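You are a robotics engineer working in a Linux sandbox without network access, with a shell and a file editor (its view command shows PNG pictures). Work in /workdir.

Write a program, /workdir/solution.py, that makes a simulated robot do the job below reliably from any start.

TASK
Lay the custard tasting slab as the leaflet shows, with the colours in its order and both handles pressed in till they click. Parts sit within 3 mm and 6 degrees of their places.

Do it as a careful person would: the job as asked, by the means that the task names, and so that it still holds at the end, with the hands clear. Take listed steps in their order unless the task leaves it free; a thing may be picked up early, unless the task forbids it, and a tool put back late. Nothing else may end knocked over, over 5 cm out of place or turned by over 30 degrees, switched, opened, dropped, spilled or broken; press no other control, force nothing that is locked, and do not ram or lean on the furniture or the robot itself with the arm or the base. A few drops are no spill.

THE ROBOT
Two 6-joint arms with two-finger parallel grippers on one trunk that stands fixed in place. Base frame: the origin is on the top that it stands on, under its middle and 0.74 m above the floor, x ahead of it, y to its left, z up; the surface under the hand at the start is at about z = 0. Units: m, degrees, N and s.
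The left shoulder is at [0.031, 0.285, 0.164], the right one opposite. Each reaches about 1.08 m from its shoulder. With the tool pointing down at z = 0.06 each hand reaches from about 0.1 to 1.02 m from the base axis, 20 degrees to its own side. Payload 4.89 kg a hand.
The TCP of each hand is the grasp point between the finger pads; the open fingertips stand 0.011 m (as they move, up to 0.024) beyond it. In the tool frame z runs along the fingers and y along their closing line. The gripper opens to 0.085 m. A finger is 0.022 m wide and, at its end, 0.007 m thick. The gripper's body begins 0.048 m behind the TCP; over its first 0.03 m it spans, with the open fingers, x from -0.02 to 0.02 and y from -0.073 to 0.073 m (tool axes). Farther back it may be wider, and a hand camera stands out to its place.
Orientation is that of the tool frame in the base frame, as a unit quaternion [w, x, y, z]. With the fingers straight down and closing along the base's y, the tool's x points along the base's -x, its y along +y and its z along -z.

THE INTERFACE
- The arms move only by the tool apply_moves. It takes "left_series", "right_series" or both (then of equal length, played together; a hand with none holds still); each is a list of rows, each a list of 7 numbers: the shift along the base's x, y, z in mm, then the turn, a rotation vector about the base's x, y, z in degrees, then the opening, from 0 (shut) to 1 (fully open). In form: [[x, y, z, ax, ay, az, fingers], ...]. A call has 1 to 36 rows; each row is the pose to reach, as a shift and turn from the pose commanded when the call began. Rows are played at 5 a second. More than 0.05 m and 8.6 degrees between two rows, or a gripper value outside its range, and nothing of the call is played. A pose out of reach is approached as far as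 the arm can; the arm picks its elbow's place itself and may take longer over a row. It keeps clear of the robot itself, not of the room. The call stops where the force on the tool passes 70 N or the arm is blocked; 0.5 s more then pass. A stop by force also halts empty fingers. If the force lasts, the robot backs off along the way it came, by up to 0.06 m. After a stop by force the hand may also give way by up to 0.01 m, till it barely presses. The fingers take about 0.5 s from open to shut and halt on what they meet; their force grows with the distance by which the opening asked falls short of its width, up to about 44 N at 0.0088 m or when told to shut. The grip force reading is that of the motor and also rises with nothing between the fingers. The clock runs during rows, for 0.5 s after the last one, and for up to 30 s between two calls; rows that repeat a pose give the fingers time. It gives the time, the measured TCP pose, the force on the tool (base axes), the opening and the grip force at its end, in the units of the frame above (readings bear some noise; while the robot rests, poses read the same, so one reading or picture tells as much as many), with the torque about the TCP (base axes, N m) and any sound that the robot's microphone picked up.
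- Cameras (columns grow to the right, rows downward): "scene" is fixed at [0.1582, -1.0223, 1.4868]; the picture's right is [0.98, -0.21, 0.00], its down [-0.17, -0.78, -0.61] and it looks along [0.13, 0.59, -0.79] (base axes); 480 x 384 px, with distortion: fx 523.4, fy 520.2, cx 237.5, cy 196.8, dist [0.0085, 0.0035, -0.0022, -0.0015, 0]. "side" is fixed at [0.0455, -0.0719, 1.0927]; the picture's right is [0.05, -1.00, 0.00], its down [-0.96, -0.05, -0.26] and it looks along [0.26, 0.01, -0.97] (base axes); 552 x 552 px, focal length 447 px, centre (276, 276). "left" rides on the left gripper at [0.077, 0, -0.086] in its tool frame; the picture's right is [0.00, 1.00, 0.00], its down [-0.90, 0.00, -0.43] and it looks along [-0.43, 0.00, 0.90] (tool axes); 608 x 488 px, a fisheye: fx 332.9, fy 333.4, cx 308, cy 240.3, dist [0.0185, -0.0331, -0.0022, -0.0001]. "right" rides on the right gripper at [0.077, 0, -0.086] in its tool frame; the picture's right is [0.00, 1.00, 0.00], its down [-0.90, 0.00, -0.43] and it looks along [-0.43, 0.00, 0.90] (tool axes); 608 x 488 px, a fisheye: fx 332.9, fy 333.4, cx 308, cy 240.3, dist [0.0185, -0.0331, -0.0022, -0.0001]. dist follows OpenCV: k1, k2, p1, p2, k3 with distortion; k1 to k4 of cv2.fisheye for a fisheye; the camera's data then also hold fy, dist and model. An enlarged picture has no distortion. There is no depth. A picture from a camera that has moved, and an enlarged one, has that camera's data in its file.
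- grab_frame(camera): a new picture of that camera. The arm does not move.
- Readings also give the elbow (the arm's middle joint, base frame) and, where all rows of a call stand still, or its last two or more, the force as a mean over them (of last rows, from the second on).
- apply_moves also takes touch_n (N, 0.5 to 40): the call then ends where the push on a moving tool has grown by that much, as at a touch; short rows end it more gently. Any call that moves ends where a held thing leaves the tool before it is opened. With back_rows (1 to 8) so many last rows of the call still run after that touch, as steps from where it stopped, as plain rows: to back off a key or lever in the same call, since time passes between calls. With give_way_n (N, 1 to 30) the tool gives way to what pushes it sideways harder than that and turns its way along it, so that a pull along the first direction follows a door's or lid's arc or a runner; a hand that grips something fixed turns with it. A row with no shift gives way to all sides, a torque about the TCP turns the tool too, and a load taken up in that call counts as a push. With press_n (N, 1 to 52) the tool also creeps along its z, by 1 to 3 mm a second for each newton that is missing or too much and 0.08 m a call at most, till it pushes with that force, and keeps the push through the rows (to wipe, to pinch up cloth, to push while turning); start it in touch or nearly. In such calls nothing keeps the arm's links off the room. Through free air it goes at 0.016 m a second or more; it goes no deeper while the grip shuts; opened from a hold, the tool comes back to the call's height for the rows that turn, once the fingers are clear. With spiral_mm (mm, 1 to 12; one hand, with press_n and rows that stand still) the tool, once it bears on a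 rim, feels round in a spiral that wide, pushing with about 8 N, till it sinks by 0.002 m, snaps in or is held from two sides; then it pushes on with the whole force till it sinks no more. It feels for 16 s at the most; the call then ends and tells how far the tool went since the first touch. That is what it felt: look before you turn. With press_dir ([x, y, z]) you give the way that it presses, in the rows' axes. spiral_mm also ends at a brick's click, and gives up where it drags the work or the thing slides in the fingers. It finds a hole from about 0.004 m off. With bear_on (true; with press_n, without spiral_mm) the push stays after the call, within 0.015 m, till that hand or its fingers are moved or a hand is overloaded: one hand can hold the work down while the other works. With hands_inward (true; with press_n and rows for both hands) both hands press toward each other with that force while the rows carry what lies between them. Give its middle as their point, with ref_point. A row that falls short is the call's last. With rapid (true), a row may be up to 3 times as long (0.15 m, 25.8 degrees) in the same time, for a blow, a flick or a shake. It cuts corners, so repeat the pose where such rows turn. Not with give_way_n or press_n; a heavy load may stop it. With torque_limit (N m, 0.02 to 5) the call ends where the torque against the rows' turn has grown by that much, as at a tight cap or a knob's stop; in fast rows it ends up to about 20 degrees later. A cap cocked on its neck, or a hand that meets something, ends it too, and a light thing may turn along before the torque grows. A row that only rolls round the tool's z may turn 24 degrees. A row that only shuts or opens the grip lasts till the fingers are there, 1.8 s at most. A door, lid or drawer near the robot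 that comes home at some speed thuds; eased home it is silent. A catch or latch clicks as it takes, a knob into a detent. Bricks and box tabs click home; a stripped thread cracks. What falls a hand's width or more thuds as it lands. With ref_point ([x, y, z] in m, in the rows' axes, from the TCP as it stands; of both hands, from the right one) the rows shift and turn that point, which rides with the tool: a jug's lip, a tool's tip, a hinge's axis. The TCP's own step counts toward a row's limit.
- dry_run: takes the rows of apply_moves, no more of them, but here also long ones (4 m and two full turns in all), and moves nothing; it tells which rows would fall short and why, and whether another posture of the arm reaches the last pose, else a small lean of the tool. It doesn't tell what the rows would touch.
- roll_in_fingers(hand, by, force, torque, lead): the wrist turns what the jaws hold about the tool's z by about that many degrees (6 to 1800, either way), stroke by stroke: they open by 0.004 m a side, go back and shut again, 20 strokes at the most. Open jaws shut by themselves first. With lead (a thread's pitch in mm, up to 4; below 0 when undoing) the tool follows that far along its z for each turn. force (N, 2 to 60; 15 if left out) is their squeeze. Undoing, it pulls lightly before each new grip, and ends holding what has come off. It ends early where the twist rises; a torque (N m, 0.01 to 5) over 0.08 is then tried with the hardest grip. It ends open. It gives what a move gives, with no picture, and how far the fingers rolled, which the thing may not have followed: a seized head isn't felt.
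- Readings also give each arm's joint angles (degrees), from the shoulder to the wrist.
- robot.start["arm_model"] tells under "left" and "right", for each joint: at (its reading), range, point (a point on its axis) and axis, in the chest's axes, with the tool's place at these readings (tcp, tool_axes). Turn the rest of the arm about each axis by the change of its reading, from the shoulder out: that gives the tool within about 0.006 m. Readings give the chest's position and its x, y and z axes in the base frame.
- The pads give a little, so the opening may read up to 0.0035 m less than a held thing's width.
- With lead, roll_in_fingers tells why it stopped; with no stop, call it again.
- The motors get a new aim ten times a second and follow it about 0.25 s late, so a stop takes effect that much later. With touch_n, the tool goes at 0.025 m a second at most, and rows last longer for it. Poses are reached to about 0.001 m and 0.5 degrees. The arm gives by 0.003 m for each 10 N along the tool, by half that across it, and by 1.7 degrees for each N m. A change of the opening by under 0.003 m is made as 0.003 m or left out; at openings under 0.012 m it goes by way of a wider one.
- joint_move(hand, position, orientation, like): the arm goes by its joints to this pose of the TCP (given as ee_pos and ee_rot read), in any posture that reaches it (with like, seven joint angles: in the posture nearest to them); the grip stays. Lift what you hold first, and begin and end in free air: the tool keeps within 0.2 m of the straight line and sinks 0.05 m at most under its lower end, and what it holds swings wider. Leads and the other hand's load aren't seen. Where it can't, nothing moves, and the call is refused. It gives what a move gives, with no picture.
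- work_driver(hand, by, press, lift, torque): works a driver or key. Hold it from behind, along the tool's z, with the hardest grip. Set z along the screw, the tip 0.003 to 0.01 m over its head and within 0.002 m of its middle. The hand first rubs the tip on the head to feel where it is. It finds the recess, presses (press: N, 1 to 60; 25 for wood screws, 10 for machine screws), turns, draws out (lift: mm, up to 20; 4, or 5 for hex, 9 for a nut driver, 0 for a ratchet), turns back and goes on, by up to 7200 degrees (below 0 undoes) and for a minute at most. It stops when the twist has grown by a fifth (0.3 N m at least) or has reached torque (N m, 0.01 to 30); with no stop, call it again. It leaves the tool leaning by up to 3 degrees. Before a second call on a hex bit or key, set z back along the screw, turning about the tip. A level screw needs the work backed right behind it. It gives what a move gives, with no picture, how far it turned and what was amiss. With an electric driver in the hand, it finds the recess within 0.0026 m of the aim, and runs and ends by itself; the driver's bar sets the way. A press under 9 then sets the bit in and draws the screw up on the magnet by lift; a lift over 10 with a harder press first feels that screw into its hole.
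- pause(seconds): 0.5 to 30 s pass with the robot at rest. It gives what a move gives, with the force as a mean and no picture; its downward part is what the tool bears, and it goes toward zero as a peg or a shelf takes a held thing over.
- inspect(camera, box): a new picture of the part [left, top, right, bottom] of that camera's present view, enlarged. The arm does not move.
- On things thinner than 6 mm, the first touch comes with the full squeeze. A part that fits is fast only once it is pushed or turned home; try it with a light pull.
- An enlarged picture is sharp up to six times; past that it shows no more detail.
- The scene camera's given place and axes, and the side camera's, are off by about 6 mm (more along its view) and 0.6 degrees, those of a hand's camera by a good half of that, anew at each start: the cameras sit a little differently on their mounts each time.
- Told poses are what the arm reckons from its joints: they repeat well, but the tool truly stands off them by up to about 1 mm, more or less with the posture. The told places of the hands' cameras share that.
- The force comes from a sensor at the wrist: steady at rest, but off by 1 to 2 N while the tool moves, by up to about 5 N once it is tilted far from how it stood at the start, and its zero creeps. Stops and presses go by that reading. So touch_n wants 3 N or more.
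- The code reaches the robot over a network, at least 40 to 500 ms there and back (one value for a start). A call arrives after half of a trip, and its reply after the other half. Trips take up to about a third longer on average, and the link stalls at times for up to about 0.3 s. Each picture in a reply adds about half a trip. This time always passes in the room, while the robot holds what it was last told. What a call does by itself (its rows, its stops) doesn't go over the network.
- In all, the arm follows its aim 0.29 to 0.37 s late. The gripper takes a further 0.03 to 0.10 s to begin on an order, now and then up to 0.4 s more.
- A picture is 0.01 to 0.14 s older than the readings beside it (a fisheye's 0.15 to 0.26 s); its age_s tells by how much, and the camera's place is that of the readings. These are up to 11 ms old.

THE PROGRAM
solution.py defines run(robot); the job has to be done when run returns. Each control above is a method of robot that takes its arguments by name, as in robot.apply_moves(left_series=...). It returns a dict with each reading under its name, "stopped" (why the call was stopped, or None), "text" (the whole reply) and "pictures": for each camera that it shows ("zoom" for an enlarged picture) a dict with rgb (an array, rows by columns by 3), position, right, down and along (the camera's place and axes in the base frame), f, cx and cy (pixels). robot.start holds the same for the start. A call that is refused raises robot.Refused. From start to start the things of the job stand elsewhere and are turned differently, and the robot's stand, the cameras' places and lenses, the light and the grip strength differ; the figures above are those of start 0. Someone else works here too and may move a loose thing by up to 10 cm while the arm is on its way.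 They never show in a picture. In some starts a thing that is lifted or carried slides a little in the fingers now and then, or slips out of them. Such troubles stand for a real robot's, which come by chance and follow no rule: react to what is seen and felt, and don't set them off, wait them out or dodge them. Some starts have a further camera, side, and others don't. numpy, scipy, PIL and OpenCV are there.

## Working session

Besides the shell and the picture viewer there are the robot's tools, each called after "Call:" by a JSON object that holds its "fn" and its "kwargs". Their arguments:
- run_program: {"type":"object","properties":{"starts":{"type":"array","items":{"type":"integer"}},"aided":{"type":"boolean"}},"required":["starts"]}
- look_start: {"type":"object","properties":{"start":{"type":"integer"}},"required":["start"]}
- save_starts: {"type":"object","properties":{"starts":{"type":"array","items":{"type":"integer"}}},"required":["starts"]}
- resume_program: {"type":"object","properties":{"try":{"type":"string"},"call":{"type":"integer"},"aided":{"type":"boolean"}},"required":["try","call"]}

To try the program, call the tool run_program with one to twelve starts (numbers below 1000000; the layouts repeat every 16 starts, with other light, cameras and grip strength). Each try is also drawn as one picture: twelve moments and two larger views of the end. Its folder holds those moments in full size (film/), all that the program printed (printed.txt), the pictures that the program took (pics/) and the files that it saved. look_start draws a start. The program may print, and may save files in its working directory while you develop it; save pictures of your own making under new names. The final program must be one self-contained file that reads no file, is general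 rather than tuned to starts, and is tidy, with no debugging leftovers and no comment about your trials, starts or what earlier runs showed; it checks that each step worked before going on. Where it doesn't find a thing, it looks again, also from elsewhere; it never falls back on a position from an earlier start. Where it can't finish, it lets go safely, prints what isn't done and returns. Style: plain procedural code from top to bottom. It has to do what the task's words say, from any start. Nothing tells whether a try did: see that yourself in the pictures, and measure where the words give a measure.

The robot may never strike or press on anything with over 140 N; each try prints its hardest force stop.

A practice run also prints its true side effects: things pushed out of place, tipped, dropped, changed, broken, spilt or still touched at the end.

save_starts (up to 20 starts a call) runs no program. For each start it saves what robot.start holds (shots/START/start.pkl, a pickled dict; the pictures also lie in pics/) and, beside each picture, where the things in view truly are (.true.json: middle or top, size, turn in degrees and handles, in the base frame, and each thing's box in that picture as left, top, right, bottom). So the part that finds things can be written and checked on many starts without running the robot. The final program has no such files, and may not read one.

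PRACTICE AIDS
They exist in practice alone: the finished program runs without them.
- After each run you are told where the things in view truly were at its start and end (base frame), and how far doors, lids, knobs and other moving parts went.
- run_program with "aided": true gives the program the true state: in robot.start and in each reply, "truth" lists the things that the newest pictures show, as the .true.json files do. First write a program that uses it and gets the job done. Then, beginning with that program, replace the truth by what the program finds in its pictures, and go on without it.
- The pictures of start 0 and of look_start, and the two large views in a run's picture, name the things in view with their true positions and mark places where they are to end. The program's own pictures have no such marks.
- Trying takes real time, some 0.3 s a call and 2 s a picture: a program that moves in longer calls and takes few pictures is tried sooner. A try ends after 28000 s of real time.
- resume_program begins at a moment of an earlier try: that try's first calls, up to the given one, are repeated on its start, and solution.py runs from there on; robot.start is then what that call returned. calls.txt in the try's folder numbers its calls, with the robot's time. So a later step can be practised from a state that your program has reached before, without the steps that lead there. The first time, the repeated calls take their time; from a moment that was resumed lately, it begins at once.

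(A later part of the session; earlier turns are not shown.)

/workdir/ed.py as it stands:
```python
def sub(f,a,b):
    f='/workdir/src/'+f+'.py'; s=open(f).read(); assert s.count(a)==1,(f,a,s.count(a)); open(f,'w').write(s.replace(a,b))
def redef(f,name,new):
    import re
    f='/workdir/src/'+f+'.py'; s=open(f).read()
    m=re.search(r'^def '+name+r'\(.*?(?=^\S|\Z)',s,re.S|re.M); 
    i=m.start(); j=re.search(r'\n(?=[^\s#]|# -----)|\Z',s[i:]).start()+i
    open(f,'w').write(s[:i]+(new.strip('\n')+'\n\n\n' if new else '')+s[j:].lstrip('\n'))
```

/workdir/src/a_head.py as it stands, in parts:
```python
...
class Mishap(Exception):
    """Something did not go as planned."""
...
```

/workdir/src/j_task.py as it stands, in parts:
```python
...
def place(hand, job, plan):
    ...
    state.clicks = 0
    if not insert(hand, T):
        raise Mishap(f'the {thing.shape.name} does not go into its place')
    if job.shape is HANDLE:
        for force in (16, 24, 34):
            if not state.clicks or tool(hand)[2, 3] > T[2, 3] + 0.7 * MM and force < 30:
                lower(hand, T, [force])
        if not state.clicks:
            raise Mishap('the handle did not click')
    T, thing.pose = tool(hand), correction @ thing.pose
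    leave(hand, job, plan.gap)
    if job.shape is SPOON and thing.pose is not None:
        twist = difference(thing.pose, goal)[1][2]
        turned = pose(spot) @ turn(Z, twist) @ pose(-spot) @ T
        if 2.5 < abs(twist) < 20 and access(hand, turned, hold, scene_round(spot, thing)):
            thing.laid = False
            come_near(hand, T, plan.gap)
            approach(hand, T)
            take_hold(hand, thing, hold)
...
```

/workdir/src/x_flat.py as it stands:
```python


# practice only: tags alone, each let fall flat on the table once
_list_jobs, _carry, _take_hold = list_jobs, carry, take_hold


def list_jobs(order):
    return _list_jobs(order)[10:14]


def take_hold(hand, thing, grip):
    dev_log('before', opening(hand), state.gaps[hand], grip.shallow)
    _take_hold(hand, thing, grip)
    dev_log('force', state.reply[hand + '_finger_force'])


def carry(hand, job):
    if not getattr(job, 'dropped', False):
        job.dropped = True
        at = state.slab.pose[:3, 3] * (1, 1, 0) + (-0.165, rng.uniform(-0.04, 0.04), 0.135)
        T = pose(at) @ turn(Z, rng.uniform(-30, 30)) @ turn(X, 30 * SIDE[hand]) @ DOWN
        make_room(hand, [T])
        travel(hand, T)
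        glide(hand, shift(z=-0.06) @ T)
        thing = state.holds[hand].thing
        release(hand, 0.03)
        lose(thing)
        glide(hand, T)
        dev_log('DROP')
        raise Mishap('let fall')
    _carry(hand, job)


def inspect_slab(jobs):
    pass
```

Call:
{"fn": "run_program", "kwargs": {"starts": [9,80], "aided": true}}

```text
start 9: the program ran to its end; ended at 669 s after 335 calls; force stops 0; side effects: none; picture: runs/018_start9/film.png
truly, at the start (base frame, m): marble slab middle [0.388, 0.062, 0.011], turned -96.0 degrees; yellow custard pot middle [0.272, 0.401, 0.027], turned -90.0 degrees; yellow flavour tag middle [0.279, -0.219, 0.027], turned -83.0 degrees; brown custard pot middle [0.366, 0.311, 0.027], turned 2.0 degrees; brown flavour tag middle [0.219, -0.226, 0.027], turned -83.0 degrees; pink custard pot middle [0.273, 0.489, 0.027], turned -90.0 degrees; pink flavour tag middle [0.287, -0.283, 0.027], turned -83.0 degrees; green custard pot middle [0.34, 0.451, 0.027], turned -2.0 degrees; green flavour tag middle [0.228, -0.291, 0.027], turned -83.0 degrees; glass lid middle [0.436, 0.487, 0.024], turned -90.0 degrees; glass lid middle [0.537, 0.503, 0.024], turned -104.0 degrees; glass lid middle [0.435, 0.399, 0.024], turned -90.0 degrees; glass lid middle [0.515, 0.399, 0.024], turned -90.0 degrees; tasting spoon middle [0.438, -0.208, 0.024], turned -83.0 degrees; tasting spoon middle [0.445, -0.261, 0.024], turned -83.0 degrees; tasting spoon middle [0.452, -0.313, 0.024], turned -83.0 degrees
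truly, at the end (base frame, m): marble slab middle [0.388, 0.062, 0.011], turned -96.0 degrees; yellow custard pot middle [0.272, 0.401, 0.027], turned -90.0 degrees; yellow flavour tag middle [0.337, 0.173, 0.031], turned -97.0 degrees; brown custard pot middle [0.366, 0.311, 0.027], turned 2.0 degrees; brown flavour tag middle [0.329, 0.104, 0.031], turned -97.0 degrees; pink custard pot middle [0.273, 0.489, 0.027], turned -90.0 degrees; pink flavour tag middle [0.321, 0.034, 0.031], turned -96.0 degrees; green custard pot middle [0.34, 0.451, 0.027], turned -2.0 degrees; green flavour tag middle [0.313, -0.035, 0.031], turned 83.0 degrees; glass lid middle [0.436, 0.487, 0.024], turned -90.0 degrees; glass lid middle [0.537, 0.503, 0.024], turned -104.0 degrees; glass lid middle [0.435, 0.399, 0.024], turned -90.0 degrees; glass lid middle [0.515, 0.399, 0.024], turned -90.0 degrees; tasting spoon middle [0.436, -0.208, 0.023], turned -82.0 degrees; tasting spoon middle [0.443, -0.26, 0.024], turned -82.0 degrees; tasting spoon middle [0.45, -0.313, 0.023], turned -82.0 degrees
yellow tag at -105 mm: let fall
brown tag at -35 mm: the brown tag slipped out
brown tag at -35 mm: let fall
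pink tag at 35 mm: let fall
pink tag at 35 mm: the pink tag is not where it was
green tag at 105 mm: let fall
The slab is laid.

start 80: the program ran to its end; ended at 717 s after 333 calls; force stops 0; side effects: none; picture: runs/018_start80/film.png
truly, at the start (base frame, m): marble slab middle [0.334, 0.055, 0.011], turned -91.0 degrees; yellow custard pot middle [0.253, 0.384, 0.027], turned -90.0 degrees; yellow flavour tag middle [0.289, -0.184, 0.027], turned -92.0 degrees; brown custard pot middle [0.38, 0.389, 0.027], turned -30.0 degrees; brown flavour tag middle [0.229, -0.181, 0.027], turned -92.0 degrees; pink custard pot middle [0.253, 0.472, 0.027], turned -90.0 degrees; pink flavour tag middle [0.286, -0.249, 0.027], turned -92.0 degrees; green custard pot middle [0.34, 0.472, 0.027], turned -90.0 degrees; green flavour tag middle [0.226, -0.246, 0.027], turned -92.0 degrees; glass lid middle [0.416, 0.472, 0.024], turned -90.0 degrees; glass lid middle [0.52, 0.464, 0.024], turned 21.0 degrees; glass lid middle [0.381, 0.296, 0.024], turned 97.0 degrees; glass lid middle [0.526, 0.368, 0.024], turned -172.0 degrees; tasting spoon middle [0.447, -0.201, 0.024], turned -92.0 degrees; tasting spoon middle [0.445, -0.254, 0.024], turned -92.0 degrees; tasting spoon middle [0.443, -0.307, 0.024], turned -92.0 degrees
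truly, at the end (base frame, m): marble slab middle [0.334, 0.055, 0.011], turned -91.0 degrees; yellow custard pot middle [0.253, 0.384, 0.027], turned -90.0 degrees; yellow flavour tag middle [0.273, 0.161, 0.031], turned 89.0 degrees; brown custard pot middle [0.38, 0.389, 0.027], turned -30.0 degrees; brown flavour tag middle [0.271, 0.091, 0.031], turned 89.0 degrees; pink custard pot middle [0.253, 0.472, 0.027], turned -90.0 degrees; pink flavour tag middle [0.269, 0.021, 0.031], turned 88.0 degrees; green custard pot middle [0.34, 0.472, 0.027], turned -90.0 degrees; green flavour tag middle [0.268, -0.049, 0.031], turned 88.0 degrees; glass lid middle [0.416, 0.472, 0.024], turned -90.0 degrees; glass lid middle [0.52, 0.464, 0.024], turned 21.0 degrees; glass lid middle [0.381, 0.296, 0.024], turned 97.0 degrees; glass lid middle [0.526, 0.368, 0.024], turned -172.0 degrees; tasting spoon middle [0.448, -0.2, 0.023], turned -93.0 degrees; tasting spoon middle [0.446, -0.253, 0.023], turned -93.0 degrees; tasting spoon middle [0.444, -0.306, 0.023], turned -93.0 degrees
yellow tag at -105 mm: let fall
brown tag at -35 mm: let fall
pink tag at 35 mm: let fall
pink tag at 35 mm: the pink tag does not sit right
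green tag at 105 mm: let fall
The slab is laid.
```

```bash
cd /workdir && for r in 018_start9 018_start80; do echo == $r; grep -E "JOB|DROP|MISHAP|before|force|grip |  at |plan |pregrasp|\|" runs/$r/log.txt | cut -c1-170; done
```

```text
== 018_start9
 112   97 JOB yellow tag at -105 mm
 112   97 plan yellow tag [0.278 -0.217 0.0281] (right 1.0 [0.0000 0.0000 0.0280] 0.0190 0.884)
 134  106 pregrasp yellow tag 1.0 mm[-0.1 -2.3 0.0] deg[-0.1 -0.1 0.2]
 138  108 before 0.0188 0.0190 False
 139  109 grip right yellow tag 0.0028 0.0030 (0.300 0.300 0.900)
 139  109 force 37.9
 150  118 DROP
 150  118 MISHAP yellow tag at -105 mm let fall
 176  138 plan yellow tag [0.227 0.0525 0.0019] (right 5.8 [0.0000 0.0000 0.0180] 0.0596 0.876)
 195  147 pregrasp yellow tag 0.992 mm[-0.6 -0.3 0.3] deg[0.7 -0.0 -0.3]
 201  150 before 0.0472 0.0476 True
 202  151 grip right yellow tag 0.0440 0.0436 (-0.600 -0.500 3.6)
 202  151 force 16.2
 219  166 before 0.0192 0.0190 False
 220  167 grip left yellow tag 0.0028 0.0030 (-4.0 4.2 0.700)
 220  167 force 37.9
 243  188 JOB brown tag at -35 mm
 243  188 plan brown tag [0.217 -0.225 0.0241] (right 1.0 [0.0000 0.0000 0.0280] 0.0190 7.6)
 250  193 pregrasp brown tag 0.821 mm[-1.5 1.1 -0.0] deg[0.1 -0.5 0.5]
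 255  195 before 0.0188 0.0190 False
 256  196 grip right brown tag 0.0028 0.0030 (1.0 -0.400 0.700)
 256  196 force 37.3
 258  197    | right 7 stopped in row 6 (right hand): the held thing left the tool; the commanded pose is now the measured one
 258  197 MISHAP brown tag at -35 mm the brown tag slipped out
 275  214 plan brown tag [0.235 -0.226 0.0164] (right 4.5 [0.0000 0.0000 0.0180] 0.0596 15.0)
 288  220 pregrasp brown tag 0.966 mm[0.1 0.6 0.3] deg[-0.3 1.1 -0.3]
 292  222 before 0.0601 0.0596 False
 293  223 grip right brown tag 0.0444 0.0436 (-0.500 -0.400 3.4)
 293  223 force 43.0
 306  235 DROP
 306  235 MISHAP brown tag at -35 mm let fall
 311  237    | right 20 heard: thud
 329  253 plan brown tag [0.193 0.0678 0.0017] (right 5.9 [0.0000 0.0000 0.0180] 0.0596 0.272)
 346  261 pregrasp brown tag 0.856 mm[0.5 0.2 0.1] deg[0.4 1.7 0.3]
 352  264 before 0.0480 0.0476 True
 353  265 grip right brown tag 0.0440 0.0436 (-0.300 -0.200 3.4)
 353  265 force 16.2
 369  279 before 0.0192 0.0190 False
 370  280 grip left brown tag 0.0032 0.0030 (-2.5 3.7 0.100)
 370  280 force 37.5
 394  301 JOB pink tag at 35 mm
 394  302 plan pink tag [0.283 -0.284 0.0272] (right 0.989 [0.0000 0.0000 0.0280] 0.0190 0.221)
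 407  308 pregrasp pink tag 1.0 mm[0.5 0.6 0.1] deg[0.2 0.4 -0.4]
 411  310 before 0.0192 0.0190 False
 412  311 grip right pink tag 0.0028 0.0030 (-1.4 0.400 0.500)
 412  311 force 37.6
 426  321 DROP
 426  321 MISHAP pink tag at 35 mm let fall
 448  338 plan pink tag [0.228 0.0932 0.0023] (left 5.9 [0.0000 0.0000 0.0180] 0.0596 0.503)
 458  344 pregrasp pink tag 0.218 mm[-7.4 1.7 0.0] deg[0.0 0.0 1.0]
 458  344 MISHAP pink tag at 35 mm the pink tag is not where it was
 480  362 plan pink tag [0.199 0.144 0.0036] (left 6.0 [0.0000 0.0000 0.0180] 0.0596 3.6)
 498  371 pregrasp pink tag 0.999 mm[-0.5 0.5 -0.7] deg[1.3 1.5 0.6]
 503  373 before 0.0472 0.0476 True
 505  375 grip left pink tag 0.0440 0.0436 (-0.600 0.700 3.4)
 505  375 force 20.8
 525  392 before 0.0188 0.0190 False
 526  394 grip right pink tag 0.0032 0.0030 (-1.1 -3.2 1.6)
 526  394 force 37.2
 557  420 JOB green tag at 105 mm
 557  420 plan green tag [0.224 -0.292 0.0269] (left 1.3 [0.0000 0.0000 0.0280] 0.0190 0.561)
 570  426 pregrasp green tag 0.966 mm[0.5 -0.2 0.1] deg[-0.0 0.2 0.2]
 574  428 before 0.0188 0.0190 False
 575  429 grip left green tag 0.0028 0.0030 (0.600 0.0000 -0.100)
 575  429 force 37.4
 584  436 DROP
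 584  436 MISHAP green tag at 105 mm let fall
 601  451 plan green tag [0.239 0.0724 0.0022] (left 5.8 [0.0000 0.0000 0.0180] 0.0596 0.337)
 612  456 pregrasp green tag 1.0 mm[0.6 -0.2 -0.1] deg[0.9 0.3 0.2]
 618  459 before 0.0480 0.0476 True
 619  460 grip left green tag 0.0440 0.0436 (-0.700 0.800 3.1)
 619  460 force 16.6
 633  473 before 0.0192 0.0190 False
 634  474 grip right green tag 0.0032 0.0030 (-1.0 -2.9 1.0)
 634  474 force 38.1
== 018_start80
 119   99 JOB yellow tag at -105 mm
 119  100 plan yellow tag [0.288 -0.185 0.0279] (right 0.932 [0.0000 0.0000 0.0280] 0.0190 2.1)
 141  109 pregrasp yellow tag 0.995 mm[2.1 0.5 0.1] deg[0.1 1.5 -0.9]
 146  111 before 0.0185 0.0190 False
 147  112 grip right yellow tag 0.0028 0.0030 (-1.4 -0.600 0.400)
 147  112 force 18.7
 165  126 DROP
 165  126 MISHAP yellow tag at -105 mm let fall
 183  143 plan yellow tag [0.184 0.0002 0.0017] (right 5.7 [0.0000 0.0000 0.0180] 0.0596 0.358)
 201  152 pregrasp yellow tag 1.0 mm[0.6 0.2 0.5] deg[0.0 0.0 -0.1]
 208  155 before 0.0473 0.0476 True
 210  157 grip right yellow tag 0.0441 0.0436 (-0.400 -0.500 2.3)
 210  157 force 17.7
 231  176 before 0.0189 0.0190 False
 233  177 grip left yellow tag 0.0028 0.0030 (-1.6 1.0 -0.200)
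 233  177 force 18.4
 261  202 JOB brown tag at -35 mm
 261  202 plan brown tag [0.231 -0.181 0.0261] (right 0.855 [0.0000 0.0000 0.0280] 0.0190 4.1)
 269  206 pregrasp brown tag 0.807 mm[-1.6 0.5 0.1] deg[-0.0 -2.4 0.7]
 275  209 before 0.0189 0.0190 False
 276  210 grip right brown tag 0.0028 0.0030 (0.0000 -0.200 0.700)
 276  210 force 18.2
 292  222 DROP
 292  222 MISHAP brown tag at -35 mm let fall
 312  239 plan brown tag [0.157 -0.0085 0.0022] (right 5.7 [0.0000 0.0000 0.0180] 0.0596 1.1)
 328  248 pregrasp brown tag 1.0 mm[0.5 1.0 -0.4] deg[-2.8 0.4 0.4]
 336  251 before 0.0473 0.0476 True
 337  252 grip right brown tag 0.0441 0.0436 (0.300 -1.0 3.7)
 337  252 force 17.6
 357  269 before 0.0189 0.0190 False
 359  270 grip left brown tag 0.0028 0.0030 (-0.900 0.900 -0.200)
 359  270 force 18.6
 390  298 JOB pink tag at 35 mm
 390  298 plan pink tag [0.286 -0.250 0.0279] (right 0.844 [0.0000 0.0000 0.0280] 0.0190 1.1)
 399  303 pregrasp pink tag 0.974 mm[1.9 0.6 0.1] deg[-0.1 1.0 -0.5]
 404  305 before 0.0189 0.0190 False
 405  306 grip right pink tag 0.0028 0.0030 (-1.2 -0.600 0.400)
 405  306 force 18.4
 422  318 DROP
 422  318 MISHAP pink tag at 35 mm let fall
 444  337 plan pink tag [0.162 0.0011 0.0022] (right 5.8 [0.0000 0.0000 0.0180] 0.0596 0.590)
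 462  345 pregrasp pink tag 1.0 mm[-0.0 -0.3 0.2] deg[0.7 0.3 -0.1]
 467  347 before 0.0473 0.0476 True
 468  348 grip right pink tag 0.0441 0.0436 (-0.300 -0.700 4.3)
 468  348 force 17.8
 488  365 before 0.0189 0.0190 False
 489  366 grip left pink tag 0.0032 0.0030 (-1.1 2.2 -0.500)
 489  366 force 18.3
 543  407 MISHAP pink tag at 35 mm the pink tag does not sit right
 543  407 plan pink tag [0.268 0.0214 0.0315] (left 0.851 [0.0000 0.0000 0.0280] 0.0190 6.4)
 552  412 pregrasp pink tag 1.0 mm[0.5 -0.2 0.1] deg[-0.0 0.5 -0.2]
 557  415 before 0.0192 0.0190 False
 559  415 grip left pink tag 0.0028 0.0030 (-0.700 1.6 -0.100)
 559  415 force 18.2
 583  437 JOB green tag at 105 mm
 583  437 plan green tag [0.225 -0.248 0.0280] (right 0.884 [0.0000 0.0000 0.0280] 0.0190 15.4)
 590  441 pregrasp green tag 0.983 mm[2.5 1.8 0.0] deg[-0.2 -0.7 -0.1]
 596  443 before 0.0185 0.0190 False
 597  444 grip right green tag 0.0028 0.0030 (-0.200 -1.1 0.400)
 597  444 force 18.6
 613  456 DROP
 613  456 MISHAP green tag at 105 mm let fall
 638  476 plan green tag [0.187 0.0098 0.0029] (left 5.9 [0.0000 0.0000 0.0180] 0.0596 2.0)
 649  481 pregrasp green tag 1.0 mm[-0.6 -0.2 -0.1] deg[-0.9 -0.0 0.3]
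 657  484 before 0.0473 0.0476 True
 658  485 grip left green tag 0.0441 0.0436 (1.1 1.5 2.4)
 658  485 force 17.3
 676  501 before 0.0192 0.0190 False
 677  502 grip right green tag 0.0032 0.0030 (-1.4 -0.200 0.300)
 677  502 force 18.1
```

```bash
cd /workdir && grep -h -B6 "MISHAP.*slipped" runs/013_*/log.txt runs/016_*/log.txt | grep -E "MISHAP|pregrasp|grip " | cut -c1-150; echo; grep -h "pregrasp brown tag" runs/01[3-8]_*/log.txt | cut -c1-120 | awk '{print $6}' | sort | tr '\n' ' '; echo; grep -h "plan brown tag" runs/016_*/log.txt | cut -c10-120; export OMP_NUM_THREADS=1 OPENBLAS_NUM_THREADS=1; ls runs/018_start9/*brown*jpg; sed -n '/488  365/,/583  437/p' runs/018_start80/log.txt | cut -c1-170
```

```text
 625  846 grip right brown tag 0.0028 0.0030 (1.0 0.200 0.600)
 626  847 MISHAP brown tag at -35 mm the brown tag slipped out
 407  614 pregrasp green pot 0.946 mm[-0.4 -0.6 0.8] deg[-0.0 -0.7 0.1]
 414  619 grip left green pot 0.0547 0.0564 (-1.0 0.200 1.0)
 422  626 MISHAP green pot at 105 mm the green pot slipped out
 767  992 pregrasp brown tag 0.863 mm[1.7 0.9 0.1] deg[0.2 1.0 -0.1]
 773  996 grip right brown tag 0.0029 0.0030 (-1.2 0.300 0.800)
 775  998 MISHAP brown tag at -35 mm the brown tag slipped out
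 504  685 pregrasp lid 0.999 mm[-0.0 0.9 -0.3] deg[0.5 -0.6 0.0]
 510  690 grip left lid 0.0160 0.0160 (0.0000 -0.100 1.4)
 519  701 MISHAP lid at -35 mm the lid slipped out
 377  558 pregrasp green pot 0.865 mm[0.3 -1.4 0.1] deg[1.0 -0.5 0.0]
 384  564 grip left green pot 0.0552 0.0564 (-0.100 -0.300 -0.200)
 385  566 MISHAP green pot at 105 mm the green pot slipped out
 417  622 pregrasp pink pot 0.696 mm[-0.4 -0.2 -0.2] deg[-1.0 -0.9 0.3]
 424  627 grip right pink pot 0.0552 0.0564 (0.600 0.500 1.1)
 426  629 MISHAP pink pot at 35 mm the pink pot slipped out
 602  797 pregrasp yellow tag 1.000 mm[0.4 0.2 0.1] deg[-0.1 0.0 -0.2]
 607  801 grip right yellow tag 0.0029 0.0030 (-1.4 0.700 0.600)
 608  803 MISHAP yellow tag at -105 mm the yellow tag slipped out
 460  725 pregrasp lid 0.995 mm[0.4 -0.2 -0.4] deg[0.7 0.1 -0.1]
 466  731 grip left lid 0.0159 0.0160 (-0.200 -0.900 1.8)
 468  735 MISHAP lid at -105 mm the lid slipped out
 404  668 pregrasp green pot 0.948 mm[0.2 -0.3 0.2] deg[-0.2 -1.2 -0.3]
 411  676 grip left green pot 0.0552 0.0562 (0.900 0.200 -0.500)
 413  679 MISHAP green pot at 105 mm the green pot slipped out
1060 1693 pregrasp shaker 0.863 mm[0.1 0.2 0.4] deg[0.6 0.2 -0.9]
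1068 1701 grip left shaker 0.0317 0.0326 (-1.6 -0.400 0.200)
1070 1704 MISHAP shaker at 0 mm the shaker slipped out

0.764 0.785 0.788 0.797 0.800 0.807 0.807 0.815 0.818 0.821 0.825 0.828 0.849 0.852 0.856 0.863 0.867 0.871 0.872 0.875 0.877 0.878 0.882 0.884 0.884 0.892 0.893 0.894 0.895 0.895 0.896 0.900 0.906 0.913 0.916 0.918 0.919 0.919 0.922 0.922 0.922 0.927 0.930 0.931 0.932 0.932 0.935 0.939 0.942 0.943 0.946 0.948 0.949 0.954 0.955 0.957 0.957 0.958 0.959 0.964 0.966 0.968 0.968 0.973 0.975 0.977 0.978 0.981 0.987 0.988 0.995 0.996 0.998 0.999 1.0 1.0 1.0 1.0 
 plan brown tag [0.178 -0.201 0.0261] (right 1.0 [0.0000 0.0000 0.0280] 0.0190 14.8)
 plan brown tag [0.219 -0.173 0.0265] (right 0.896 [0.0000 0.0000 0.0280] 0.0190 0.434)
 plan brown tag [0.321 0.0908 0.0294] (left 0.730 [0.0000 0.0000 0.0280] 0.0190 0.768)
 plan brown tag [0.201 -0.297 0.0269] (left 1.3 [0.0000 0.0000 0.0280] 0.0190 0.736)
 plan brown tag [0.336 0.0437 0.0292] (left 0.801 [0.0000 0.0000 0.0280] 0.0190 0.160)
 plan brown tag [0.337 0.0442 0.0292] (left 0.801 [0.0000 0.0000 0.0280] 0.0190 0.325)
 plan brown tag [0.337 0.0438 0.0292] (left 0.801 [0.0000 0.0000 0.0280] 0.0190 0.173)
 plan brown tag [0.337 0.0433 0.0292] (left 0.801 [0.0000 0.0000 0.0280] 0.0190 0.0892)
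 plan brown tag [0.233 -0.168 0.0265] (right 0.900 [0.0000 0.0000 0.0280] 0.0190 0.349)
 plan brown tag [0.327 0.106 0.0282] (left 0.725 [0.0000 0.0000 0.0280] 0.0190 0.625)
 plan brown tag [0.232 -0.271 0.0276] (right 1.0 [0.0000 0.0000 0.0280] 0.0190 15.2)
 plan brown tag [0.226 -0.284 0.0267] (right 1.1 [0.0000 0.0000 0.0280] 0.0190 15.1)
 plan brown tag [0.223 -0.231 0.0262] (right 1.0 [0.0000 0.0000 0.0280] 0.0190 15.1)
 plan brown tag [0.234 -0.169 0.0261] (right 0.907 [0.0000 0.0000 0.0280] 0.0190 0.925)
 plan brown tag [0.213 -0.220 0.0264] (right 0.994 [0.0000 0.0000 0.0280] 0.0190 3.1)
 plan brown tag [0.215 -0.223 0.0261] (right 1.1 [0.0000 0.0000 0.0280] 0.0190 14.9)
 plan brown tag [0.233 -0.169 0.0266] (right 0.865 [0.0000 0.0000 0.0280] 0.0190 0.392)
 plan brown tag [0.232 -0.170 0.0264] (right 0.905 [0.0000 0.0000 0.0280] 0.0190 3.5)
runs/018_start9/012_pre_brown_tag.jpg
runs/018_start9/014_pre_brown_tag.jpg
runs/018_start9/016_pre_brown_tag.jpg
runs/018_start9/017_hold_brown_tag.jpg
runs/018_start9/018_hold_brown_tag.jpg
runs/018_start9/019_done_brown_tag.jpg
 488  365 before 0.0189 0.0190 False
 489  366 grip left pink tag 0.0032 0.0030 (-1.1 2.2 -0.500)
 489  366 force 18.3
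 493  369 carry left 0.382 None
 509  383 register left 1.0 mm[0.3 -0.0 0.5] deg[-0.0 -0.0 0.0]
 509  383 register right 1.0 mm[0.6 -0.4 -0.2] deg[0.3 -0.1 0.2]
 509  383 hold pink tag 1.0 mm[0.2 0.5 -0.4] deg[0.1 -0.4 -0.3]
 509  383    pic 022_hold_pink_tag
 515  388 lower 4 mm[0.4 -0.4 7.1] deg[0.3 -0.1 -0.1] (-0.200 1.2 -0.400) True 0
 516  389 lower 7 mm[0.4 -0.5 -0.2] deg[0.3 -0.1 -0.1] (0.0000 0.600 0.100) True 0
 522  394 register left 0.967 mm[0.4 0.2 0.7] deg[0.1 -0.0 0.0]
 522  394 register right 0.999 mm[0.6 -0.4 -0.2] deg[0.3 -0.1 0.2]
 522  394 verify pink tag (0.992 0.992) 0.0017 5.1 mm[-0.0 -0.1 0.2] deg[-0.1 -5.1 0.1]
 522  394    pic 023_done_pink_tag
 543  407 register left 0.844 mm[-0.2 0.2 0.4] deg[-0.0 0.1 0.0]
 543  407 register left 1.0 mm[0.3 -0.1 -0.1] deg[-0.0 -0.1 0.0]
 543  407 register left 1.0 mm[-0.1 -0.1 0.5] deg[0.1 0.0 0.1]
 543  407 register left 1.0 mm[0.3 -0.3 0.2] deg[0.0 -0.1 0.0]
 543  407 verify pink tag (0.992 0.992) 0.0015 6.4 mm[0.5 -0.0 -0.1] deg[-0.2 -6.4 -0.0]
 543  407    pic 024_again_pink_tag
 543  407 MISHAP pink tag at 35 mm the pink tag does not sit right
 543  407 plan pink tag [0.268 0.0214 0.0315] (left 0.851 [0.0000 0.0000 0.0280] 0.0190 6.4)
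 552  412 pregrasp pink tag 1.0 mm[0.5 -0.2 0.1] deg[-0.0 0.5 -0.2]
 552  412    pic 025_pre_pink_tag
 557  415 at mm[0.1 -0.0 0.4] deg[0.1 0.3 -0.1] (-0.100 1.4 -0.500) False
 557  415 before 0.0192 0.0190 False
 559  415 grip left pink tag 0.0028 0.0030 (-0.700 1.6 -0.100)
 559  415 force 18.2
 561  417 carry left 0.382 None
 570  427 register left 1.0 mm[0.5 0.1 0.5] deg[-0.0 -0.0 0.0]
 570  427 register right 1.000 mm[0.3 -0.5 -0.1] deg[0.3 -0.1 0.2]
 570  427 hold pink tag 1.0 mm[0.2 0.6 -0.4] deg[0.0 -0.1 -0.2]
 570  427    pic 026_hold_pink_tag
 577  431 lower 4 mm[0.0 -0.3 -0.1] deg[-0.0 0.2 -0.4] (-0.500 1.3 0.800) True 0
 583  436 register left 1.0 mm[0.3 0.0 0.4] deg[0.0 -0.0 0.0]
 583  437 register right 0.999 mm[0.3 -0.5 -0.2] deg[0.3 -0.1 0.3]
```

```bash
cd /workdir && cat > p17.py <<'E'
from ed import *
sub('j_task','''            raise Mishap('the handle did not click')
''','''            raise Mishap('the handle did not click')
        thing.laid = True
''')
E
python p17.py
cat src/b_kin.py src/d_vision.py
```

```text
# ---------------------------------------------------------------- the arms and grippers

UPPER_ARM, FOREARM, WRIST_OFFSET, WRIST, HAND_LENGTH = 0.425, 0.392, 0.134, 0.1, 0.242
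JOINT_LOW = np.array([-160, -85, 10, -55, 20, -168])
JOINT_HIGH = np.array([160, 100, 157, 260, 160, 168])
FULL_GAP = 0.085
LINK_RADIUS = 0.07
DOWN = turn(Y, 180)
CAMERA = shift(0.077, 0, -0.086) @ turn(Y, -25.5) @ turn(Z, 90)
CORNERS, LATTICE = (block(*[np.linspace(0, 1, count)] * 3) for count in (2, 5))


def shoulder(hand):
    return np.array([0.06, 0.42 * SIDE[hand], 0.164])


def arm_plane(hand, swing):
    """The directions along the arm and along its elbow's axis, for a swing in radians."""
    c, s = np.cos(swing), np.sin(swing)
    return np.array([c, s, 0]), SIDE[hand] * np.array([s, -c, 0])


def forward(hand, joints):
    """The tool's pose, and the points from the shoulder to the wrist's centre."""
    s, q = SIDE[hand], np.radians(joints)
    ahead, across = arm_plane(hand, -s * q[0])
    upper, fore, link = (np.sin(a) * ahead + np.cos(a) * Z for a in (q[1], q[1] + q[2], q[1] + q[2] - q[3] + np.pi / 2))
    chain = np.cumsum([shoulder(hand), UPPER_ARM * upper, FOREARM * fore, WRIST_OFFSET * across, WRIST * link], axis=0)
    z = np.cos(q[4]) * across + s * np.sin(q[4]) * cross(link, across)
    x = -np.cos(q[5]) * link + s * np.sin(q[5]) * cross(z, link)
    return pose(chain[-1] + HAND_LENGTH * z, np.array([x, cross(z, x), z]).T), chain


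def solve(hand, T):
    """The joint angles that reach a pose with the elbow up, or None."""
    s, x, z = SIDE[hand], T[:3, 0], T[:3, 2]
    wrist = T[:3, 3] - HAND_LENGTH * z - shoulder(hand)
    radius = np.hypot(wrist[0], wrist[1])
    if radius <= WRIST_OFFSET:
        return None
    swing = np.arctan2(wrist[1], wrist[0]) + s * np.arcsin(WRIST_OFFSET / radius)
    ahead, across = arm_plane(hand, swing)
    link = s * unit(cross(across, z))
    out, up = (wrist - WRIST * link) @ ahead, (wrist - WRIST * link)[2]
    bend = (out ** 2 + up ** 2 - UPPER_ARM ** 2 - FOREARM ** 2) / (2 * UPPER_ARM * FOREARM)
    if abs(bend) > 1:
        return None
    elbow = np.arccos(bend)
    lift = np.arctan2(out, up) - np.arctan2(FOREARM * np.sin(elbow), UPPER_ARM + FOREARM * bend)
    pitch = lift + elbow + np.pi / 2 - np.arctan2(link @ ahead, link[2]) % (2 * np.pi)
    roll = np.arctan2(s * cross(link, x) @ z, -link @ x)
    return np.degrees([-s * swing, lift, elbow, pitch, np.arccos(np.clip(z @ across, -1, 1)), roll])


def fingertip(gap):
    """How far the fingertips stand beyond the TCP."""
    return np.sqrt(0.057 ** 2 - (gap / 2 - 0.006) ** 2) - 0.033


@functools.cache
def gripper(gap):
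    """The hand as rounded boxes in the tool frame, each a lower corner, an upper corner and a radius; fingers first."""
    tip, g = fingertip(gap) / MM, gap / 2 / MM
    finger = [(-11, g, tip - 38, 11, g + 7, tip, 0), (-11, g, tip - 38, 11, g + 15, tip - 6, 0),
              (-14, g, tip - 55, 14, g + 32, tip - 38, 0), (-20, g, -70, 20, min(77, g + 50), tip - 55, 0)]
    mirrored = [(x0, -y1, z0, x1, -y0, z1, r) for x0, y0, z0, x1, y1, z1, r in finger]
    body = [(-20, -70, -90, 20, 70, -48, 0), (-55, -28, -125, 99, 28, -78, 0), (0, 0, -242, 0, 0, -120, 45),
            (0, 0, -242, 0, 0, -242, 68)]
    return np.float32(finger + mirrored + body) * MM


def stance(hand, joints, gap, load=None):
    """An arm at these joint angles, with balls that cover its links and boxes that cover its hand and its load."""
    T, chain = forward(hand, joints)
    upper_arm = np.linspace(*chain[:2], 8) + 0.138 * unit(chain[3] - chain[2])
    balls = np.vstack([np.linspace(chain[0] * (1, 1, 0), chain[0], 3), upper_arm, np.linspace(*chain[1:3], 7), chain[3]])
    boxes = gripper(gap) if load is None else np.vstack([gripper(gap), np.float32([*load.min(0), *load.max(0), 0])])
    return Record(hand=hand, joints=joints, pose=T, balls=balls, boxes=boxes)


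def reach(hand, T, gap, load=None):
    """The arm with its tool at a pose, or None where the joints do not allow it."""
    joints = solve(hand, T)
    allowed = joints is not None and (JOINT_LOW < joints).all() and (joints < JOINT_HIGH).all()
    return stance(hand, joints, gap, load) if allowed else None


def box_points(T, boxes, lattice=CORNERS):
    """Points through a hand's boxes, and the radius at each."""
    points = boxes[:, None, :3] + lattice * (boxes[:, None, 3:6] - boxes[:, None, :3])
    return apply(T, points.reshape(-1, 3)), np.repeat(boxes[:, 6], len(lattice))


def box_distances(points, T, boxes):
    """How far each point is from the nearest of a hand's boxes."""
    local = np.float32(T[:3, :3].T @ (points - T[:3, 3]).T)
    squares = sum((np.maximum(np.minimum(local[k], boxes[:, k + 3, None]), boxes[:, k, None]) - local[k]) ** 2 for k in range(3))
    return (np.sqrt(squares) - boxes[:, 6:]).min(0)

# ---------------------------------------------------------------- fitting shapes to pictures

STEPS = 20


def make_view(hand, picture, arms):
    """An enlarged picture with its camera, and both arms as they stood."""
    told = pose(picture['position'], np.array([picture['right'], picture['down'], picture['along']]).T)
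    light = cv2.GaussianBlur((picture['rgb'].astype(np.float32) / 255) ** 2.2, (0, 0), 0.7)
    return Record(hand=hand, told=told, pose=told @ state.mount[hand], f=picture['f'], light=light, arms=arms, maps={},
                  centre=np.array([picture['cx'], picture['cy']]) - 0.5)


def project(view, points):
    local = (points - view.pose[:3, 3]) @ view.pose[:3, :3]
    return local[..., :2] / np.maximum(local[..., 2:], 0.01) * view.f + view.centre


def sample(image, pixels, border=cv2.BORDER_CONSTANT):
    """The image at rows of pixels; not a number outside it."""
    return cv2.remap(image, np.float32(pixels), None, cv2.INTER_LINEAR, borderMode=border, borderValue=(np.nan,) * 4)


def crossings(points, eye, planes, firsts):
    """Where the lines from the points (0) to the eye (1) enter and leave each convex solid."""
    depth = points @ planes[:, :3].T + planes[:, 3]
    rate = depth - (planes[:, :3] @ eye + planes[:, 3]) + 1e-12
    at = depth / rate
    return (np.maximum.reduceat(np.where(rate > 0, at, -9), firsts, axis=1),
            np.minimum.reduceat(np.where(rate < 0, at, 9), firsts, axis=1))


def hidden(view, points, thing):
    """Which points the arms and the other things hide."""
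    eye, result = view.pose[:3, 3], np.zeros(len(points), bool)
    rays = unit(points - eye)
    for arm in view.arms.values():
        a, b = apply(inverse(arm.pose), points)[:, None], apply(inverse(arm.pose), eye)
        margin = 0.8 * arm.boxes[:, 6:] + MM / 2
        near, far = (arm.boxes[:, :3] - margin - a) / (b - a), (arm.boxes[:, 3:6] + margin - a) / (b - a)
        enter, leave = np.minimum(near, far).max(2), np.maximum(near, far).min(2)
        result |= ((leave > np.maximum(enter, 0)) & (enter < 0.8)).any(1)
        depths = np.clip(rays @ (arm.balls - eye).T, 0, np.linalg.norm(points - eye, axis=1)[:, None])
        result |= (np.linalg.norm(eye + depths[..., None] * rays[:, None] - arm.balls, axis=2) < 0.06).any(1)
    for other in state.things:
        if other is not thing and other.pose is not None:
            near = np.linalg.norm(np.cross(apply(other.pose, other.shape.middle) - eye, rays), axis=1) < other.shape.radius
            if near.any():
                back = inverse(other.pose)
                enter, leave = crossings(apply(back, points[near]), apply(back, eye), other.shape.planes, other.shape.firsts)
                result[near] |= (leave > np.maximum(enter, 0.008)).any(1)
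    return result


def outline(view, thing, T):
    """Points along the thing's visible outlines, with their outward normals in the picture and their colours."""
    form, eye = thing.shape, view.pose[:3, 3]
    scale = np.linalg.norm(apply(T, form.middle) - eye) / view.f
    spacing = max(4, (form.radius / 30) / scale)
    points, normals, owners = [], [], []
    for index, (vertices, _) in enumerate(form.pieces):
        world = apply(T, vertices)
        pixels = project(view, world)
        loop = cv2.convexHull(np.float32(pixels), returnPoints=False)[:, 0]
        loop = np.append(loop, loop[0])
        sides = np.diff(pixels[loop], axis=0)
        run = np.append(0, np.cumsum(np.hypot(*sides.T) + 1e-9))
        at = np.arange(min(spacing, run[-1]) / 2, run[-1], spacing)[:400]
        side = np.searchsorted(run, at) - 1
        share = ((at - run[side]) / (run[side + 1] - run[side]))[:, None]
        points.append(world[loop[side]] * (1 - share) + world[loop[side + 1]] * share)
        normals.append(unit(sides[side, ::-1] * (1, -1)))
        owners.append(np.full(len(at), index))
    points, normals, owners = np.vstack(points), np.vstack(normals), np.concatenate(owners)
    colours = np.array([colour for _, colour in form.pieces])
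    solids = colours[:len(form.firsts)]
    beside = points + 0.3 * MM * normals @ view.pose[:3, :2].T
    enter, leave = crossings(apply(inverse(T), beside), apply(inverse(T), eye), form.planes, form.firsts)
    covered = (leave > enter) & ((colours[owners, None] == solids) | (leave > 0.008))
    shown = ~covered.any(1)
    shown[shown] = ~hidden(view, points[shown], thing)
    return points[shown], normals[shown], colours[owners[shown]]


def edge_profiles(view, thing, T, reach):
    """Lines across the thing's outlines: their points, directions and steps, and along each the marks of an edge."""
    points, normals, colours = outline(view, thing, T)
    pixels = project(view, points)
    inside = ((pixels > 3) & (pixels < np.array(view.light.shape[1::-1]) - 4)).all(1)
    if not inside.any():
        return None
    points, normals, colours, pixels = points[inside], normals[inside], colours[inside], pixels[inside]
    scale = (points - view.pose[:3, 3]) @ view.pose[:3, 2] / view.f
    step = np.maximum(max(reach / STEPS, MM / 8) / scale, 0.5)[:, None, None]
    lines = pixels[:, None] + np.arange(-STEPS - 6, STEPS + 7)[:, None] * step * normals[:, None]
    along = normals[:, None, ::-1] * (1, -1) * 1.5
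    light = sum(sample(view.light, lines + k * along, cv2.BORDER_REPLICATE) for k in (-1, 0, 1)) / 3
    rise = light[:, 8:-4] - light[:, 4:-8]
    change = rise / (cv2.blur(light, (13, 1))[:, 6:-6] + 0.01)
    shade = change.mean(2)
    contrast = np.sqrt(shade ** 2 + 6 * ((change - shade[..., None]) ** 2).sum(2))
    score = contrast / (contrast + 0.3) * ((colours != 'dark')[:, None] | (shade > 0))
    for colour in set(colours) & set(TINTS) - {'dark', 'marble', 'paper'}:
        chance = cv2.blur(sample(colour_map(view, colour), lines[colours == colour], cv2.BORDER_REPLICATE), (5, 1))
        drop = np.clip(chance[:, 2:-10] - chance[:, 10:-2], -0.2, 0.5)
        score[colours == colour] *= 0.8 + 0.4 * drop if colour in ('steel', 'glass') else 0.35 + 1.3 * drop
    across = np.c_[normals, -(normals * (pixels - view.centre)).sum(1) / view.f] @ view.pose[:3, :3].T
    return points, across, step.ravel() * scale, score, np.linalg.norm(rise, axis=2)


def all_profiles(views, thing, T, reach):
    found = [profiles for profiles in (edge_profiles(view, thing, T, reach) for view in views) if profiles]
    return [np.concatenate(column) for column in zip(*found)] if sum(len(f[0]) for f in found) >= 12 else None


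def nearest_edges(steps, score, rise, reach):
    """For each line, the offset of its likeliest edge and that edge's score."""
    places, row = np.arange(-STEPS, STEPS + 1), np.arange(len(score))
    best = np.argmax(score * np.exp(-0.7 * (places / np.maximum(reach / steps, 4)[:, None]) ** 2), axis=1).clip(4, 2 * STEPS - 4)
    steepest = np.argmax(rise[row[:, None], best[:, None] + np.arange(-3, 4)], axis=1) - 3
    sharp = np.abs(steepest) < 3
    before, top, after = (np.where(sharp, rise[row, best + steepest + k], score[row, best + k]) for k in (-1, 0, 1))
    between = np.clip((before - after) / (before - 2 * top + after - 1e-9), -1, 1) / 2
    return (places[best] + steepest * sharp + between) * steps, score[row, best]


def boldest_step(rows, steps, score, reach, stiffness, pull):
    """The change of pose that puts the most edge under the outlines, found by narrowing random trials."""
    mean, spread = np.zeros(6), np.linalg.inv(stiffness + rows.T @ rows / len(rows) * 12 / reach ** 2)
    padded, row = np.pad(score, ((0, 0), (1, 1))), np.arange(len(rows))
    for _ in range(10):
        trials = np.vstack([mean, np.zeros(6), rng.multivariate_normal(mean, spread, 200, method='eigh')])
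        places = np.clip(trials @ rows.T / steps + STEPS + 1.5, 0, 2 * STEPS + 2).astype(int)
        merit = padded[row, places].mean(1) - 0.004 * ((trials - pull) @ stiffness * (trials - pull)).sum(1)
        best = trials[np.argsort(-merit)[:16]]
        mean, spread = best.mean(0), 0.3 * spread + 0.7 * np.cov(best.T)
    return best[0]


def robust_step(rows, offsets, score, reach, stiffness, pull):
    """The change of the unknowns that best explains the edges' offsets, against a spring toward pull."""
    step, trust = np.zeros(rows.shape[1]), np.clip(score / 0.3, 0, 1) ** 2
    for spread in reach * np.array([0.8, 0.5, 0.35, 0.25]):
        weights = trust / (1 + ((offsets - rows @ step) / max(spread, 0.4 * MM)) ** 2) ** 2 / (0.8 * MM) ** 2
        step = np.linalg.solve((rows.T * weights) @ rows + stiffness, (rows.T * weights) @ offsets + stiffness @ pull)
    return step


def springs(millimetres, degrees, axes=np.eye(3)):
    """The stiffness of a belief in a pose that is unsure by so much along and about the axes."""
    both = np.kron(np.eye(2), axes)
    return both @ np.diag(np.r_[np.ones(3) * millimetres * MM, np.ones(3) * np.radians(degrees)] ** -2.0) @ both.T


def fit(thing, views, guess, stiffness, reaches=(6, 3), pivot=None):
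    """The pose near the guess at which the thing's outlines lie on the pictures' edges, and the share of them that do."""
    T, pivot = guess, shift(*(thing.shape.middle if pivot is None else pivot))
    for turn_number, reach in enumerate(np.array([*reaches, 1.5, 1]) * MM):
        profiles = all_profiles(views, thing, T, reach)
        if profiles is None:
            return guess, 0.0
        points, across, steps, score, rise = profiles
        rows = np.c_[across, np.cross(points - (T @ pivot)[:3, 3], across)]
        offset, rotation = difference(T @ pivot, guess @ pivot)
        pull = np.r_[offset, np.radians(rotation)]
        if turn_number < len(reaches):
            step = boldest_step(rows, steps, score, reach, stiffness, pull)
        else:
            offsets, score = nearest_edges(steps, score, rise, reach)
            step = robust_step(rows, offsets, score, reach, stiffness, pull)
        T = displaced(T @ pivot, step[:3], np.degrees(step[3:])) @ inverse(pivot)
    return T, float(np.mean((np.abs(offsets - rows @ step) < np.maximum(0.6 * MM, 2.5 * steps)) * np.clip(score / 0.3, 0, 1)))


def best_fit(thing, views, guesses, *settings):
    return max((fit(thing, views, guess, *settings) for guess in guesses), key=lambda result: result[1])


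def calibrate(hand, views, slab):
    """Fits the camera's place on the hand and the slab's pose together; gives the share of outlines that agree."""
    stiffness = np.zeros((12, 12))
    stiffness[:6, :6], stiffness[6:, 6:] = springs((50, 50, 0.5), (0.1, 0.1, 20)), springs(5, 0.6)
    for reach in np.array([8, 5, 3, 2, 1.3, 1]) * MM:
        found = []
        for view in views:
            profiles = all_profiles([view], slab, slab.pose, 1.5 * reach)
            if profiles is None:
                return 0.0
            (points, across), axes = profiles[:2], view.pose[:3, :3]
            found.append(np.c_[across, np.cross(points - slab.pose[:3, 3], across), -across @ axes,
                               -np.cross(points - view.pose[:3, 3], across) @ axes, np.transpose(nearest_edges(*profiles[2:], reach))])
        found = np.vstack(found)
        offset, rotation = difference(state.mount[hand], np.eye(4))
        pull = np.r_[0, 0, SLAB_TOP * MM - slab.pose[2, 3], cross(slab.pose[:3, 2], Z), offset, np.radians(rotation)]
        step = robust_step(found[:, :12], found[:, 12], found[:, 13], reach, stiffness, pull)
        slab.pose = displaced(slab.pose, step[:3], np.degrees(step[3:6]))
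        state.mount[hand] = state.mount[hand] @ displaced(np.eye(4), step[6:9], np.degrees(step[9:]))
        for view in views:
            view.pose = view.told @ state.mount[hand]
    return float(np.mean(np.abs(found[:, 12]) < 0.6 * MM))
```

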